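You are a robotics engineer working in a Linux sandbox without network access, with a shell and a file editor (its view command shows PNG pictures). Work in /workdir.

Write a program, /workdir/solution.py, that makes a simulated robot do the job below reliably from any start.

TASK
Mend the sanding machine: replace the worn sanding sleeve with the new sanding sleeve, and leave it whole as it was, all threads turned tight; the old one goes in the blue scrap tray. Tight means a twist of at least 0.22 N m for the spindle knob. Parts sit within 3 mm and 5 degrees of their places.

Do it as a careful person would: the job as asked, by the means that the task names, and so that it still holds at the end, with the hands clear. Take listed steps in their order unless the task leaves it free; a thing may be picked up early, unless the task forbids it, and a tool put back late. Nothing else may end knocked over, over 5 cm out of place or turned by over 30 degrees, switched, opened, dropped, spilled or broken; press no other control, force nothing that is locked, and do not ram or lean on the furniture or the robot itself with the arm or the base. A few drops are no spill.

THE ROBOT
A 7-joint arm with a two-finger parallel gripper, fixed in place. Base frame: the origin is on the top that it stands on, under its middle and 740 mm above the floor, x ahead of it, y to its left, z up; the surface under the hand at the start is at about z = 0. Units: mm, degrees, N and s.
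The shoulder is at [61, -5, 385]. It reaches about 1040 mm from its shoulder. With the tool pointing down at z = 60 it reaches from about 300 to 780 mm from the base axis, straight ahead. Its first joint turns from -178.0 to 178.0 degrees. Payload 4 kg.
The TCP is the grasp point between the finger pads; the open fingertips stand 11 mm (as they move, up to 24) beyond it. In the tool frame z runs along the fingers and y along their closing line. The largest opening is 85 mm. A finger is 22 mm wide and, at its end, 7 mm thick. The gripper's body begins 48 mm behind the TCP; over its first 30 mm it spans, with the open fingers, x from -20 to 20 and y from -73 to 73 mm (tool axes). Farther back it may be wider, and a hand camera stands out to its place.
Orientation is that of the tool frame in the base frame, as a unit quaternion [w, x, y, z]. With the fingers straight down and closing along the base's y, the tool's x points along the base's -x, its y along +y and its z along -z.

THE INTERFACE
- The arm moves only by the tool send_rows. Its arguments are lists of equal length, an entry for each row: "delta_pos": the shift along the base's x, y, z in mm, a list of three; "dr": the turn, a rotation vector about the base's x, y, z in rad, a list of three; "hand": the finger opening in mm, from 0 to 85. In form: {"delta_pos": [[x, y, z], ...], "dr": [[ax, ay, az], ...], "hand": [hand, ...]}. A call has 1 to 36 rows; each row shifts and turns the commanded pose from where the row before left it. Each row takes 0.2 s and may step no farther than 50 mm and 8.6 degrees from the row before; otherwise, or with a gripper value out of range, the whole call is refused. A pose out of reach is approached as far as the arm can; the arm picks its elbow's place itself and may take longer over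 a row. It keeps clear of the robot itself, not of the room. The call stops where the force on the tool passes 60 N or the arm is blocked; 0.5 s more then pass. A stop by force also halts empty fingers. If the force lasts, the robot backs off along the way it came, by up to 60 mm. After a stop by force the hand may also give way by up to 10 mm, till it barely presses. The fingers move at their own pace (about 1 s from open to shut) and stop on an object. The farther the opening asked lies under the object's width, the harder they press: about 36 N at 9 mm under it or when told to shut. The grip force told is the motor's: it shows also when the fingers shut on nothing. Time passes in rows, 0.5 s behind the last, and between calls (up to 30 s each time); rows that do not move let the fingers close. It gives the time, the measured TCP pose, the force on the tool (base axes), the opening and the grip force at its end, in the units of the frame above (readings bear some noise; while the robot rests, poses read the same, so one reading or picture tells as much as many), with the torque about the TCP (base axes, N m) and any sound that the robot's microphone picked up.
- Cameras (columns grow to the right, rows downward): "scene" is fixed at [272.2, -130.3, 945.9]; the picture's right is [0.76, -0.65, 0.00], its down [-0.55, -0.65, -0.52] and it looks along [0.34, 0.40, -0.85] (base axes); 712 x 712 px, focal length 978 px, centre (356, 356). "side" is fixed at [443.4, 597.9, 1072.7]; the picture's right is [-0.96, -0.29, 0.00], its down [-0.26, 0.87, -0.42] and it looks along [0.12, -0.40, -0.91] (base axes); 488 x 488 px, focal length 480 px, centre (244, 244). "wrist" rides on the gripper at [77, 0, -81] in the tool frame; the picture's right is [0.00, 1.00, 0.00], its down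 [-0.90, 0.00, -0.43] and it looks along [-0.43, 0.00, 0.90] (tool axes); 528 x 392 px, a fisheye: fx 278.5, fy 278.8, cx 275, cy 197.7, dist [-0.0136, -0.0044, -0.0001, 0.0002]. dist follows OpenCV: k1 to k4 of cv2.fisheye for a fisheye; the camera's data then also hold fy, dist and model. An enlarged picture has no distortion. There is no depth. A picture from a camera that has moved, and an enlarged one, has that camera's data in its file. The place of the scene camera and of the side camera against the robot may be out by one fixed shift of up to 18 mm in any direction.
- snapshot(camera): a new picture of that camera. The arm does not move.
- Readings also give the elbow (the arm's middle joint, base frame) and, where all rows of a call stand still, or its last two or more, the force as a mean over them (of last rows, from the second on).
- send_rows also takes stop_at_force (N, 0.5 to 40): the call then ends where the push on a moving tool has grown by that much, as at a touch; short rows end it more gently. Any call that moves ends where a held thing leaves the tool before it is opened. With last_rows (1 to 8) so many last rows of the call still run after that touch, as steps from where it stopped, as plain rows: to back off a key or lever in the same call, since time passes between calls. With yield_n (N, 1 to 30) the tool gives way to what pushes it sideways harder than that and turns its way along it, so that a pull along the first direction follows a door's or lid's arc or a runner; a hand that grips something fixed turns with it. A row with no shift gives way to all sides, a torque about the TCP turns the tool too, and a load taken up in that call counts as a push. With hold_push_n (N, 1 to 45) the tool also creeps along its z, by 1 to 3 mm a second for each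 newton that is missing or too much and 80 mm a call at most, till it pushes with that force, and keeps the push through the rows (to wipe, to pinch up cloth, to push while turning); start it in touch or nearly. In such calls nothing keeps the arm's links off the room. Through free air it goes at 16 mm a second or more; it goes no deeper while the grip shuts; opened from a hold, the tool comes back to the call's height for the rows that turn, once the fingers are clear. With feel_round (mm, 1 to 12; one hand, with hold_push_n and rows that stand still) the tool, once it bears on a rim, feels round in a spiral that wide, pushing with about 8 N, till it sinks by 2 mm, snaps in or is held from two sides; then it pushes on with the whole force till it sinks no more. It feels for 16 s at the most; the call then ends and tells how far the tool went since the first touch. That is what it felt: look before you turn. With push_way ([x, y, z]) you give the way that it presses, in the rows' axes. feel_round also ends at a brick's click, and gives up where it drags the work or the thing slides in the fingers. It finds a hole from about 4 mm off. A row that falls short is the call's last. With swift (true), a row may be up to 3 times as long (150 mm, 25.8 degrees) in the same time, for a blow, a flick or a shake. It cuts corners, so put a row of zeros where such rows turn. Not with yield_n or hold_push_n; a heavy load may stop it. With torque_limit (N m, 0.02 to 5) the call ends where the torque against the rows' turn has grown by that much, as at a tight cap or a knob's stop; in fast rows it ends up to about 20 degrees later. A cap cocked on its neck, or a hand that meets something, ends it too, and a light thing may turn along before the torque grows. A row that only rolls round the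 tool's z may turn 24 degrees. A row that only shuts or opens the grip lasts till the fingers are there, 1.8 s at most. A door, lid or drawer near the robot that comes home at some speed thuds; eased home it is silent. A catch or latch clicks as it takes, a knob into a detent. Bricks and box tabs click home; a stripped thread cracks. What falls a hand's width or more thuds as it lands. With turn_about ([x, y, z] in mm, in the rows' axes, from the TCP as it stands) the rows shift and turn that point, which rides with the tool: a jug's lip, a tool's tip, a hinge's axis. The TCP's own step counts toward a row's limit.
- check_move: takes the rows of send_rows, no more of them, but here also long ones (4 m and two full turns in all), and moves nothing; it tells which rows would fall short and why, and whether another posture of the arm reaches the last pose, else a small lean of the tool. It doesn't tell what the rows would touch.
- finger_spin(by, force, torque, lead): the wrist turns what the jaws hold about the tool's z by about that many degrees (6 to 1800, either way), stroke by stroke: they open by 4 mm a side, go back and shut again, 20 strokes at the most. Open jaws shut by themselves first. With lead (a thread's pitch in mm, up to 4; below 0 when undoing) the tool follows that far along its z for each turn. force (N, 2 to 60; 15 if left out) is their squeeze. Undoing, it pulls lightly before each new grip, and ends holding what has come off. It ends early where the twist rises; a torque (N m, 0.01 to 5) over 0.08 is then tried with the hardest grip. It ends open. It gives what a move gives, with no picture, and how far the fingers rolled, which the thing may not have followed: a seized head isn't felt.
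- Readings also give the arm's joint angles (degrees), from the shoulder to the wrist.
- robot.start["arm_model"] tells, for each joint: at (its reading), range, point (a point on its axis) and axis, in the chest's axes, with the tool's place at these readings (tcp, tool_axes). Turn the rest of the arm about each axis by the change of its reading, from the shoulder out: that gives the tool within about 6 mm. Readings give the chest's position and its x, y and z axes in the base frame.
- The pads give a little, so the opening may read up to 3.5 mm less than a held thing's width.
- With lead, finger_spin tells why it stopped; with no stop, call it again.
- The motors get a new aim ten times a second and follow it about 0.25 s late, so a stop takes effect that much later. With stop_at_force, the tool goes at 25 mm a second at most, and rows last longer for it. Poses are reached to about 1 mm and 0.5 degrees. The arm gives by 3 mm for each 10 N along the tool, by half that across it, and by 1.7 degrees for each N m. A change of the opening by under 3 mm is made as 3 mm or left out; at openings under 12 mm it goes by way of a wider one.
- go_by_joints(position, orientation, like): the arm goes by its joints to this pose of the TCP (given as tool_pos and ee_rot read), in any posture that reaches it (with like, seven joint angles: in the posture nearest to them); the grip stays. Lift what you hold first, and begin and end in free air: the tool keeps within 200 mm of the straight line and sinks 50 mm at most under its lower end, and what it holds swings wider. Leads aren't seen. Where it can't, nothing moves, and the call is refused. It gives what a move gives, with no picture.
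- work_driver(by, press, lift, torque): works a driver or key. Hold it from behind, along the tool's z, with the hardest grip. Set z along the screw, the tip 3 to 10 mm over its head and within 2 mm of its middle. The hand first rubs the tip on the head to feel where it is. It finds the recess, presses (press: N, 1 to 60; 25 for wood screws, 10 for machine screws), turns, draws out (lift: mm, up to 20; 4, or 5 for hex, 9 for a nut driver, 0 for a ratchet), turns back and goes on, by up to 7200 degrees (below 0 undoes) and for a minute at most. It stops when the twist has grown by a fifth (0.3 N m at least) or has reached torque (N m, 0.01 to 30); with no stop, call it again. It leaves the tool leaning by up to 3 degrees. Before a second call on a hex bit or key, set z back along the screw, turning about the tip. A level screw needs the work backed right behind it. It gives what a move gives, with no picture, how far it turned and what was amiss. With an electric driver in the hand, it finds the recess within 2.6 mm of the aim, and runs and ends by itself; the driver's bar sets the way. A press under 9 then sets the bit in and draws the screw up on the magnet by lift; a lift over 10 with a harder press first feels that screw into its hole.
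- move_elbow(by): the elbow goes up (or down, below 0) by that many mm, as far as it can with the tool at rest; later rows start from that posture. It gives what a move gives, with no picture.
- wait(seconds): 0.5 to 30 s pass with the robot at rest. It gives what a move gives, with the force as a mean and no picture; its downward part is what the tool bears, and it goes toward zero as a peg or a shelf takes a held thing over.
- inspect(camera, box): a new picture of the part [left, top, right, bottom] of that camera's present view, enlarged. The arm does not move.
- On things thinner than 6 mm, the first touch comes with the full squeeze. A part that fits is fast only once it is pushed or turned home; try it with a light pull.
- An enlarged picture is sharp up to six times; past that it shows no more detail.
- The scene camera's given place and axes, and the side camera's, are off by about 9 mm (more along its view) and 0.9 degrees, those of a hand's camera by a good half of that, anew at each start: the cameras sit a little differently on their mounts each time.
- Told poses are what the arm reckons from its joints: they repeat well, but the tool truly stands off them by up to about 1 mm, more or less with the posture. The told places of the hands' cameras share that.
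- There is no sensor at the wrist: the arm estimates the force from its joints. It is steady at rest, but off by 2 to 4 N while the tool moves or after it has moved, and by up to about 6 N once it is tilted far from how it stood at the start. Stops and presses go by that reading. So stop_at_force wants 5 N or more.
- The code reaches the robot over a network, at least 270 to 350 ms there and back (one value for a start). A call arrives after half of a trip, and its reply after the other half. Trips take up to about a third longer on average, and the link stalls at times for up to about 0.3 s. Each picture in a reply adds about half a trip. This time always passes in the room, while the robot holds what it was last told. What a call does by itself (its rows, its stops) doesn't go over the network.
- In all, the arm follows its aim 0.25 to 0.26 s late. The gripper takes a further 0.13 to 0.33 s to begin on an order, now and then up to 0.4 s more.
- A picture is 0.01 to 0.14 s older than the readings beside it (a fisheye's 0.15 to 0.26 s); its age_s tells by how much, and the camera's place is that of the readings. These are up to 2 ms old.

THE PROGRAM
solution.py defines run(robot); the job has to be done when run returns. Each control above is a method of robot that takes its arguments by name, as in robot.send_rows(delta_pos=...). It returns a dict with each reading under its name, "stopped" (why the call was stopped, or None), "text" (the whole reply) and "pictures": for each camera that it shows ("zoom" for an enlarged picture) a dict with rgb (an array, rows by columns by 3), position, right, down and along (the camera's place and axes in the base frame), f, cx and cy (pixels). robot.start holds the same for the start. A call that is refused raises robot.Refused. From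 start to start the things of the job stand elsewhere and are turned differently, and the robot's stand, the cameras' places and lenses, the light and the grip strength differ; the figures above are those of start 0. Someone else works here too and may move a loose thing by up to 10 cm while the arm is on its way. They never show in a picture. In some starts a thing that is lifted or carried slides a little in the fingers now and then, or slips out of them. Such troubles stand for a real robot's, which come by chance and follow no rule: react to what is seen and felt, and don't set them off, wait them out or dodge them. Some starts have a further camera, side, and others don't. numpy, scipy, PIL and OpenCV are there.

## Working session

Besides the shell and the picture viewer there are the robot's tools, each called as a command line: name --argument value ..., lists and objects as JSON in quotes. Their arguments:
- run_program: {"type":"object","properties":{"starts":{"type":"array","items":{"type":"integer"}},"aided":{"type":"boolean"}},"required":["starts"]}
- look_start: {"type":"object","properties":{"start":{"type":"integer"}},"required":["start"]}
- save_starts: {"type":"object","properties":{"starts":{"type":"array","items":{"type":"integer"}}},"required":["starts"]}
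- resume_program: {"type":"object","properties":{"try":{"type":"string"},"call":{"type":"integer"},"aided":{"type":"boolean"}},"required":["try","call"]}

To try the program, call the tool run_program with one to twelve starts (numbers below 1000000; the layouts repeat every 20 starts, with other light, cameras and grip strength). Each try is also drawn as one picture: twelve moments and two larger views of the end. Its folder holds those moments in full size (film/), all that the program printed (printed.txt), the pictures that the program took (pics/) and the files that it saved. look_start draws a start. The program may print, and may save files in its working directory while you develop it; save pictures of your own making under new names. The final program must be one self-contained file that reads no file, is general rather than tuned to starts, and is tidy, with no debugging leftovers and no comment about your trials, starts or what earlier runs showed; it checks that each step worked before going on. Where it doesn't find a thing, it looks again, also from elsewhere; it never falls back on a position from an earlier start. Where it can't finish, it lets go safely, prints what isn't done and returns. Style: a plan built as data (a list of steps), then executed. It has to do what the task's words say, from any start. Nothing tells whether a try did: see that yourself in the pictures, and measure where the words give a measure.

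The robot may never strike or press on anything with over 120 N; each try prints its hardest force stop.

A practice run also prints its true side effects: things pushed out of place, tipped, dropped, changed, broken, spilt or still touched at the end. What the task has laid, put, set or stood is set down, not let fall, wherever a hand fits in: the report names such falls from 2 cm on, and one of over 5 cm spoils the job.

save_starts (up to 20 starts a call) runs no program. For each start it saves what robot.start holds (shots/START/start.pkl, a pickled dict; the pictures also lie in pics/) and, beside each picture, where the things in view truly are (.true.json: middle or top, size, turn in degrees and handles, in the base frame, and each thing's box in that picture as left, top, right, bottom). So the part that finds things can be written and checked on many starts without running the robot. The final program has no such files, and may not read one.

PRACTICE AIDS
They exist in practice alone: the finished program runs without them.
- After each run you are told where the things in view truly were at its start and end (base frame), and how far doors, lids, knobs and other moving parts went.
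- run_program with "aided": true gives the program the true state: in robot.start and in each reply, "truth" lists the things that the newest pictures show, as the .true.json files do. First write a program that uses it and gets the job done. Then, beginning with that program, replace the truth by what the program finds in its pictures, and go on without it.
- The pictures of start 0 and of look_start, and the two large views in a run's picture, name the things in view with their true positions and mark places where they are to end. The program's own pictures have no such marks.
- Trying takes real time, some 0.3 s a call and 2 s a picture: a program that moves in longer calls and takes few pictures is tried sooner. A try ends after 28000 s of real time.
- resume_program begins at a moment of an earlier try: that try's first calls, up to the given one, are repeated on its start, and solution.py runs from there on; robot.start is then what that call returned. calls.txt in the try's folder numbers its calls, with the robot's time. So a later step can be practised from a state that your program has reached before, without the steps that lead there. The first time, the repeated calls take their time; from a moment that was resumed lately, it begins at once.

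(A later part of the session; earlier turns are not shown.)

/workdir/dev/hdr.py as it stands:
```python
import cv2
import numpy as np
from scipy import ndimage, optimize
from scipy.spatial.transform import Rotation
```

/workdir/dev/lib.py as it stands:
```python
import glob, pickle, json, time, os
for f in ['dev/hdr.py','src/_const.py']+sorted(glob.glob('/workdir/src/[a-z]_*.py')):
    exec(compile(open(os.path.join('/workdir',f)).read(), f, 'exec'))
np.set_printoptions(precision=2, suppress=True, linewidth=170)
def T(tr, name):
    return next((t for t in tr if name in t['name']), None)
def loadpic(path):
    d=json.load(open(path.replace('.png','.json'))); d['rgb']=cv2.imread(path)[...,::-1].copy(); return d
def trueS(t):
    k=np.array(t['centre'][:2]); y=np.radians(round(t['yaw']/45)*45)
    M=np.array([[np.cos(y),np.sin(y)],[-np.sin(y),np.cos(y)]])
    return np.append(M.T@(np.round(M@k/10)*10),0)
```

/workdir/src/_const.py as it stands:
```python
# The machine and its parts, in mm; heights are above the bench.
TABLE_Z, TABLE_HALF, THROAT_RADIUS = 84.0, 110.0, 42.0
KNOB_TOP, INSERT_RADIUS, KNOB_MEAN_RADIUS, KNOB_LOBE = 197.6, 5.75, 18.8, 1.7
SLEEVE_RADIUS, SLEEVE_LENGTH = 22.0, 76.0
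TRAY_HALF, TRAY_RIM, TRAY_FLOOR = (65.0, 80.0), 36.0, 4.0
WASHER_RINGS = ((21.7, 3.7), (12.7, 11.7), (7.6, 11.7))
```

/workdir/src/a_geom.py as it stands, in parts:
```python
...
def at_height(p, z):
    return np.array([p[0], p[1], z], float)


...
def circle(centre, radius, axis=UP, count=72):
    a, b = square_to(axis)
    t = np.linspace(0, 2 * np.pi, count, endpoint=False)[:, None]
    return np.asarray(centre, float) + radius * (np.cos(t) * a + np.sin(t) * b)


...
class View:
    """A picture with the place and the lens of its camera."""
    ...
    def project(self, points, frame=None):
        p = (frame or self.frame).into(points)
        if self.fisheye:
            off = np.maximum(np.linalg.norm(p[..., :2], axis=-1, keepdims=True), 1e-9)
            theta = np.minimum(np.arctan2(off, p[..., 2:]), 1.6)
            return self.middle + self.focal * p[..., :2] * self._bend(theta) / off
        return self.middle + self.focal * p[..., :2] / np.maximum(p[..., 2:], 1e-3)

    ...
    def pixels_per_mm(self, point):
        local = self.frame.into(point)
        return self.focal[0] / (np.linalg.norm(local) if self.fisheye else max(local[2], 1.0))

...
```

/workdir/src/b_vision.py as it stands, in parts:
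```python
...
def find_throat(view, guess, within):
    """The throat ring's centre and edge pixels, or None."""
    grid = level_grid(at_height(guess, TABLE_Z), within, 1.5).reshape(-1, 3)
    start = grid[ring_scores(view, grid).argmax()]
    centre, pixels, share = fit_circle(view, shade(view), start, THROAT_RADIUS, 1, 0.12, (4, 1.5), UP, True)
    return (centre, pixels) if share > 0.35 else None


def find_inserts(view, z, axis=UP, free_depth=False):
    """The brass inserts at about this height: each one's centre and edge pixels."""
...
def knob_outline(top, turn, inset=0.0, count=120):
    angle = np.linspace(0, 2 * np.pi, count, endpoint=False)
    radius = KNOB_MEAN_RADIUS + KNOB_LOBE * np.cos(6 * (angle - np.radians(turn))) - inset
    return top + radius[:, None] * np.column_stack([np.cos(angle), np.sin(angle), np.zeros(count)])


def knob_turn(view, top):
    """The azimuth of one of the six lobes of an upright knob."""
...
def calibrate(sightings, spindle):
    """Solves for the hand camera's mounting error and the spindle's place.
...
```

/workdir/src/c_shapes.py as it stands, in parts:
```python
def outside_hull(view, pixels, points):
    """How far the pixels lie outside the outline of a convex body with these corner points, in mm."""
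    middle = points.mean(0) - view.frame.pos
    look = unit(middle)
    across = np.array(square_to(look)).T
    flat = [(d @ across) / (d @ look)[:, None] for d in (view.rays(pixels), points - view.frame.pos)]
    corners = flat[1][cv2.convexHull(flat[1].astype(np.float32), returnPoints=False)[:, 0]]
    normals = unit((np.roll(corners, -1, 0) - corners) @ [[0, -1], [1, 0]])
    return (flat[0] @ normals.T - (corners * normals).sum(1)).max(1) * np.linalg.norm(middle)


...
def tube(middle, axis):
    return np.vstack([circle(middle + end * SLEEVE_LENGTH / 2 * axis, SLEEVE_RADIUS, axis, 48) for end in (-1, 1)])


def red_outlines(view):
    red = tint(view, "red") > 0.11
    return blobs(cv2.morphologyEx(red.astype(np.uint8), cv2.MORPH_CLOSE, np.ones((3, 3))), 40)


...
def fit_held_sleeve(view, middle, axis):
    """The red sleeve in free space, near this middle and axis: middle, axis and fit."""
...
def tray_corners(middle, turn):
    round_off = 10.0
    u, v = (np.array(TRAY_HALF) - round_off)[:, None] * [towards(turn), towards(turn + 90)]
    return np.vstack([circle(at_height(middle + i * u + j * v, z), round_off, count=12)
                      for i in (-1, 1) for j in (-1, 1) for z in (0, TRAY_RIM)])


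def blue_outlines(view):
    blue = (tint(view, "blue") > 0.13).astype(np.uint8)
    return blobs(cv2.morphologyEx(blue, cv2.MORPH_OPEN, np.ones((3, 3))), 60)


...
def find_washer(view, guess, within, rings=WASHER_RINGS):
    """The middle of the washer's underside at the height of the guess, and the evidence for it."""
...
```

```bash
cd /workdir; cat >> dev/lib.py <<'EOF'
def overlay(v, box=None, lines=(), dots=(), size=400):
    im=np.clip(v.rgb,0,255).astype(np.uint8)
    if box is None: box=(0,0,im.shape[1],im.shape[0])
    x0,y0,x1,y1=[int(b) for b in box]; x0=max(x0,0); y0=max(y0,0)
    im=im[y0:y1,x0:x1]; s=size/max(im.shape[:2]); im=cv2.resize(im,None,fx=s,fy=s,interpolation=cv2.INTER_CUBIC)
    f=lambda p:(((np.asarray(p)-[x0,y0]+.5)*s-.5)*8).astype(np.int32)
    for l in lines: cv2.polylines(im,[f(l)],True,(0,255,0),1,cv2.LINE_AA,3)
    for dd in dots:
        for p in f(dd): cv2.circle(im,tuple(int(a) for a in p),6,(255,255,0),-1,cv2.LINE_AA,3)
    out=np.zeros((size,size,3),np.uint8); out[:im.shape[0],:im.shape[1]]=im[:size,:size]; return out
def sheet(ims, path='/tmp/a.png', cols=4):
    ims=list(ims); ims+= [np.zeros_like(ims[0])]*(-len(ims)%cols)
    cv2.imwrite(path,np.vstack([np.hstack(ims[i:i+cols]) for i in range(0,len(ims),cols)])[...,::-1])
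def hullpx(v,pts): return cv2.convexHull(v.project(pts).astype(np.float32))[:,0]
def getfix(L):
    S=trueS(T(L['truth'],'knob')); sg=[]
    for p in L['pics']:
        if p[0]!='cal': continue
        v=View(p[1]); sg.append((v,find_throat(v,S,14)[1],find_inserts(v,KNOB_TOP,free_depth=True)[0][1]))
    return calibrate(sg,S)
EOF
cat > /tmp/t.py <<'EOF'
exec(open('/workdir/dev/lib.py').read())
ims=[]
for s in (20,24):
    L=pickle.load(open(f'/workdir/runs/007_start{s}/log.pkl','rb')); fix,_,_=getfix(L)
    N=np.array(T(L['truth'],'new')['centre']); TT=T(L['truth'],'bobbin scrap')
    for i in (1,-2,-1):
        v=View(L['pics'][i][1],fix); o=red_outlines(v)[0]; c=o.mean(0); h=np.ptp(o,axis=0).max()*.7
        ims.append(overlay(v,(*(c-h),*(c+h)),[hullpx(v,tube(N,UP))],[o[::2]]))
    v=View(L['pics'][1][1],fix); o=blue_outlines(v)[0]; c=o.mean(0); h=np.ptp(o,axis=0).max()*.7
    ims.append(overlay(v,(*(c-h),*(c+h)),[hullpx(v,tray_corners(at_height(TT['top'],0),TT['yaw']))],[o[::2]]))
sheet(ims)
EOF
python3 /tmp/t.py
```

```text
(no output)
```

View /tmp/a.png

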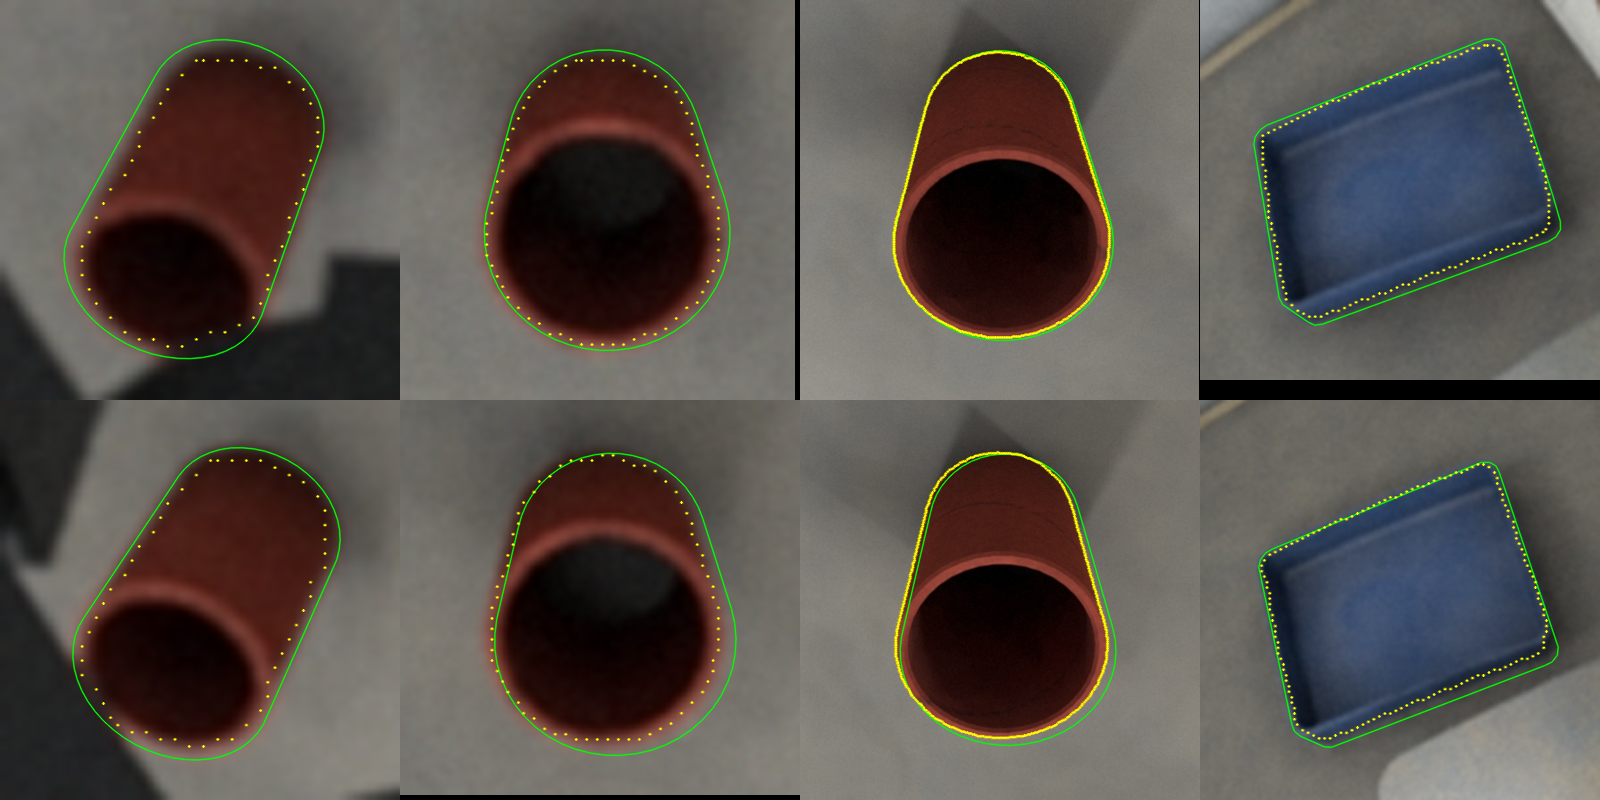

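```bash
cd /workdir; python3 - <<'EOF'
s=open('src/c_shapes.py').read()
s=s.replace('''    return (flat[0] @ normals.T - (corners * normals).sum(1)).max(1) * np.linalg.norm(middle)
''','''    blur = (1.4 if view.fisheye else 0.8) / view.focal[0]
    return ((flat[0] @ normals.T - (corners * normals).sum(1)).max(1) + blur) * np.linalg.norm(middle)
''')
open('src/c_shapes.py','w').write(s)
EOF
sed -i 's/(65.0, 80.0), 36.0/(63.0, 78.0), 35.0/' src/_const.py; python3 dev/t2.py
cat > /tmp/t.py <<'EOF'
exec(open('/workdir/dev/lib.py').read())
S=np.array([629.3,162.6,0])
P=lambda r,n: loadpic(f'/workdir/runs/{r}_start9/pics/{n:03d}_zoom.png')
sg=[]
for r,n in (('002',7),('002',9)):
    v=View(P(r,n)); sg.append((v,find_throat(v,S,14)[1],find_inserts(v,KNOB_TOP,free_depth=True)[0][1]))
v=View(loadpic('/workdir/runs/003_start9/pics/004_wrist.png')); sg.append((v,find_throat(v,S,14)[1],find_inserts(v,KNOB_TOP,free_depth=True)[0][1]))
fix,foot,sl=calibrate(sg,S); print(fix.pos,foot,sl); pickle.dump((fix.pos,fix.rot),open('/tmp/fix9.pkl','wb'))
ims=[]
for r,n,g in (('005',108,[608,239,84]),('005',91,[629,163,164]),('005',99,[629,162,200.5]),('006',171,[629,163,200]),('006',168,[608,239,84]),('006',177,[629,163,164])):
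    v=View(P(r,n),fix); t0=time.process_time(); f,s=find_washer(v,np.array(g,float),12); print(f,s,time.process_time()-t0)
    c=v.project(f+6*UP); h=30*v.pixels_per_mm(f)
    ims.append(overlay(v,(*(c-h),*(c+h)),[v.project(circle(f+z*UP,r)) for r,z in WASHER_RINGS]))
v=View(P('006',153),fix); m,a,s=fit_held_sleeve(v,np.array([629,163,243.]),UP); print(m,a*57.3,s,find_throat(v,S,3)[0]); ims.append(overlay(v,None,[hullpx(v,tube(m,a))],[red_outlines(v)[0][::5]]))
v=View(P('006',187),fix); i=find_inserts(v,233,free_depth=True); print([x[0] for x in i]); c=v.project(i[0][0]); ims.append(overlay(v,(*(c-130),*(c+130)),[v.project(circle(i[0][0],INSERT_RADIUS)),v.project(knob_outline(i[0][0],knob_turn(v,i[0][0])))]))
sheet(ims)
EOF
python3 /tmp/t.py
```

```text
20 [-0.2  -0.61 -0.21] [-0.02  0.07] 1.4/0.93|0.7/1.00|0.4/1.00 [(0, 0), (1, 0)] 0.2 0.3
21 [ 0.39  1.25 -0.15] [-0.01  0.06] 1.9/0.82 503.6/0.52L|1.1/1.00|0.9/1.00 [(3, 1), (3, 0)] 0.3 0.3
22 [ 0.   -0.02  0.15] [-0.01  0.05] 1.2/1.00 598.7/0.54|1.2/1.00|0.9/1.00 [(3, 0), (2, 0)] 0.3 0.3
23 [-0.37  0.97 -0.05] [-0.01  0.03] 2.8/1.00 502.0/0.67L 401.7/0.52L 566.2/0.50L|0.9/1.00|0.5/1.00 [(3, 0), (6, 0)] 0.4 0.3
24 [ 0.71 -0.65 -0.29] [-0.01  0.05] 0.4/1.00 677.1/0.51 518.2/0.55L 715.4/0.51L|2.2/1.00|1.7/0.75 [(5, 1), (3, 1)] 0.5 0.4
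25 [-0.57  1.14  0.03] [-0.01  0.06] 3.2/0.96 534.0/0.51L|1.6/1.00|1.1/1.00 [(2, 0), (4, 0)] 0.2 0.3
26 [ 0.43 -1.16 -0.03] [ 0.01 -0.02] 2.1/0.58 449.8/0.53L|0.9/1.00|1.9/1.00 [(4, -1), (3, -1)] 0.3 0.3
27 [-0.46 -0.07  0.06] [-0.01  0.02] 2.3/1.00 495.3/0.00|0.4/1.00|0.4/1.00 [(1, 0), (1, 0)] 0.1 0.3
28 [-0.56  0.85  0.06] [-0.01  0.02] 2.8/1.00 572.4/0.52L|1.3/1.00|71.2/0.93 [(1, 0), (2, 0)] 0.3 0.3
29 [-0.37 -0.14  0.14] [-0.01  0.02] 1.0/0.94 420.6/0.52L|0.2/1.00|0.1/1.00 [(0, 1), (1, 1)] 0.2 0.3
30 [-0.07  0.9  -0.1 ] [ 0.   -0.02] 2.0/1.00 505.3/0.52L|0.7/1.00|0.4/1.00 [(2, 1), (2, 1)] 0.2 0.3
35 [ 0.33 -0.59  0.11] [-0.    0.01] 0.7/1.00 473.7/0.49L|0.4/1.00|1.0/1.00 [(1, 0), (2, 0)] 0.3 0.3
[-1.15  6.07  5.94] [629.74 162.24   0.1 ] 0.060364636408521244
[608.4 239.2  84. ] 0.856551833920491 0.05762909699999996
[629.6 162.8 164. ] 0.8496111276891603 0.05142532
[629.  161.8 200.5] 0.7699508223445578 0.048303871
[627.2 163.  200. ] 0.7497506897056798 0.05298028999999993
[609.2 238.6  84. ] 0.6780730364057029 0.04590381199999993
[629.6 162.4 164. ] 0.8408388490909221 0.046449632000000074Traceback (most recent call last):
  File "/tmp/t.py", line 14, in <module>
    v=View(P('006',153),fix); m,a,s=fit_held_sleeve(v,np.array([629,163,243.]),UP); print(m,a*57.3,s,find_throat(v,S,3)[0]); ims.append(overlay(v,None,[hullpx(v,tube(m,a))],[red_outlines(v)[0][::5]]))
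           ~^^^^^^^^^^^
  File "/tmp/t.py", line 3, in <lambda>
    P=lambda r,n: loadpic(f'/workdir/runs/{r}_start9/pics/{n:03d}_zoom.png')
                  ~~~~~~~^^^^^^^^^^^^^^^^^^^^^^^^^^^^^^^^^^^^^^^^^^^^^^^^^^^
  File "<string>", line 8, in loadpic
FileNotFoundError: [Errno 2] No such file or directory: '/workdir/runs/006_start9/pics/153_zoom.json'
```

View /tmp/a.png

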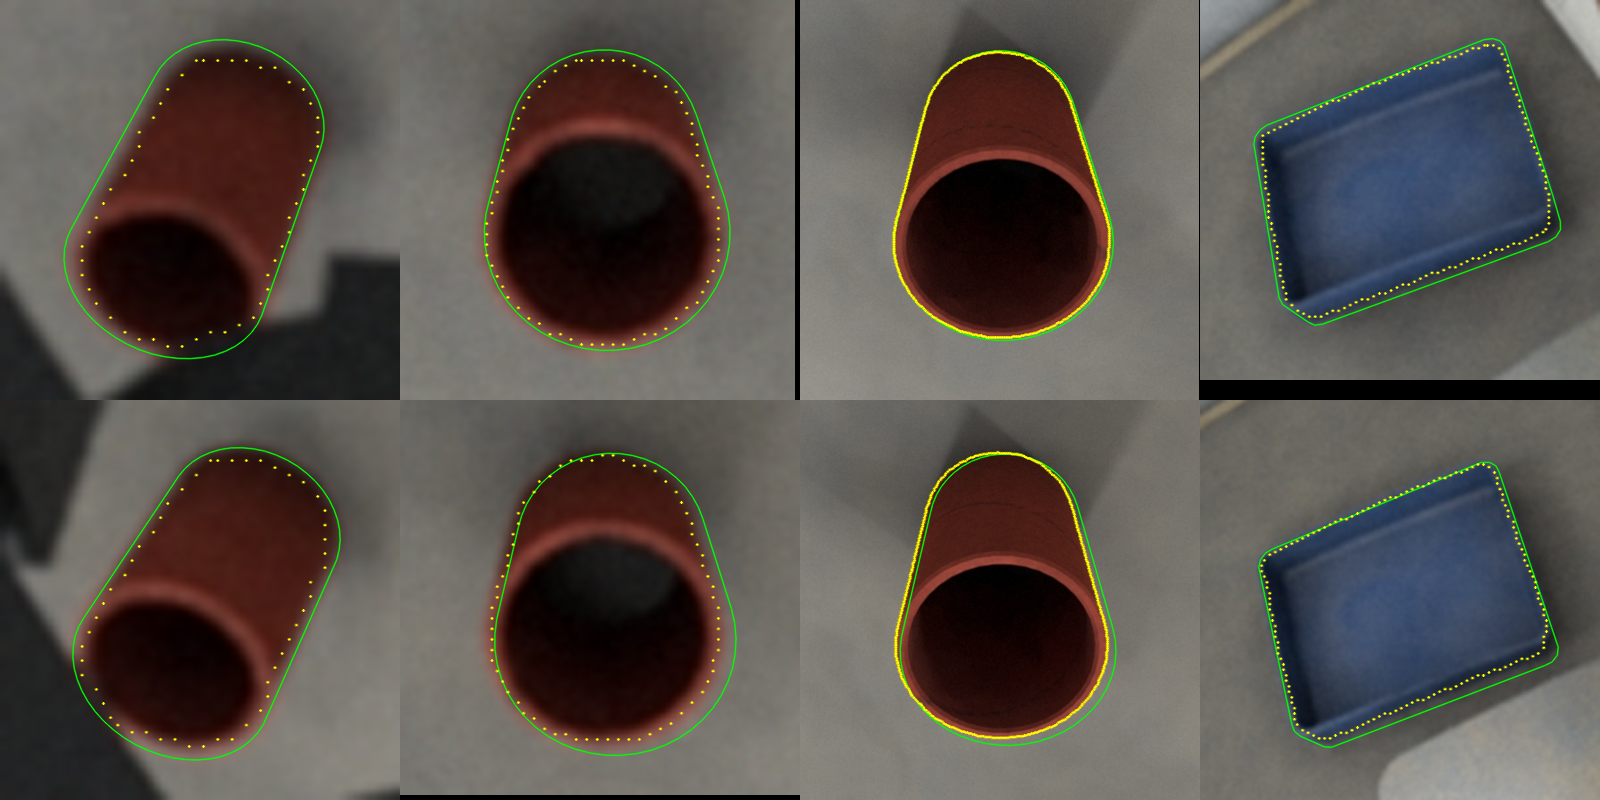

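```bash
cd /workdir; sed -i "s/'006',153/'006',152/" /tmp/t.py; python3 /tmp/t.py | tail -2
```

```text
[631.   163.09 244.54] [ 1.46  0.48 57.28] 0.5677966101694916 [629.49 161.84  83.33]
[array([625.33, 164.14, 233.95])]
```

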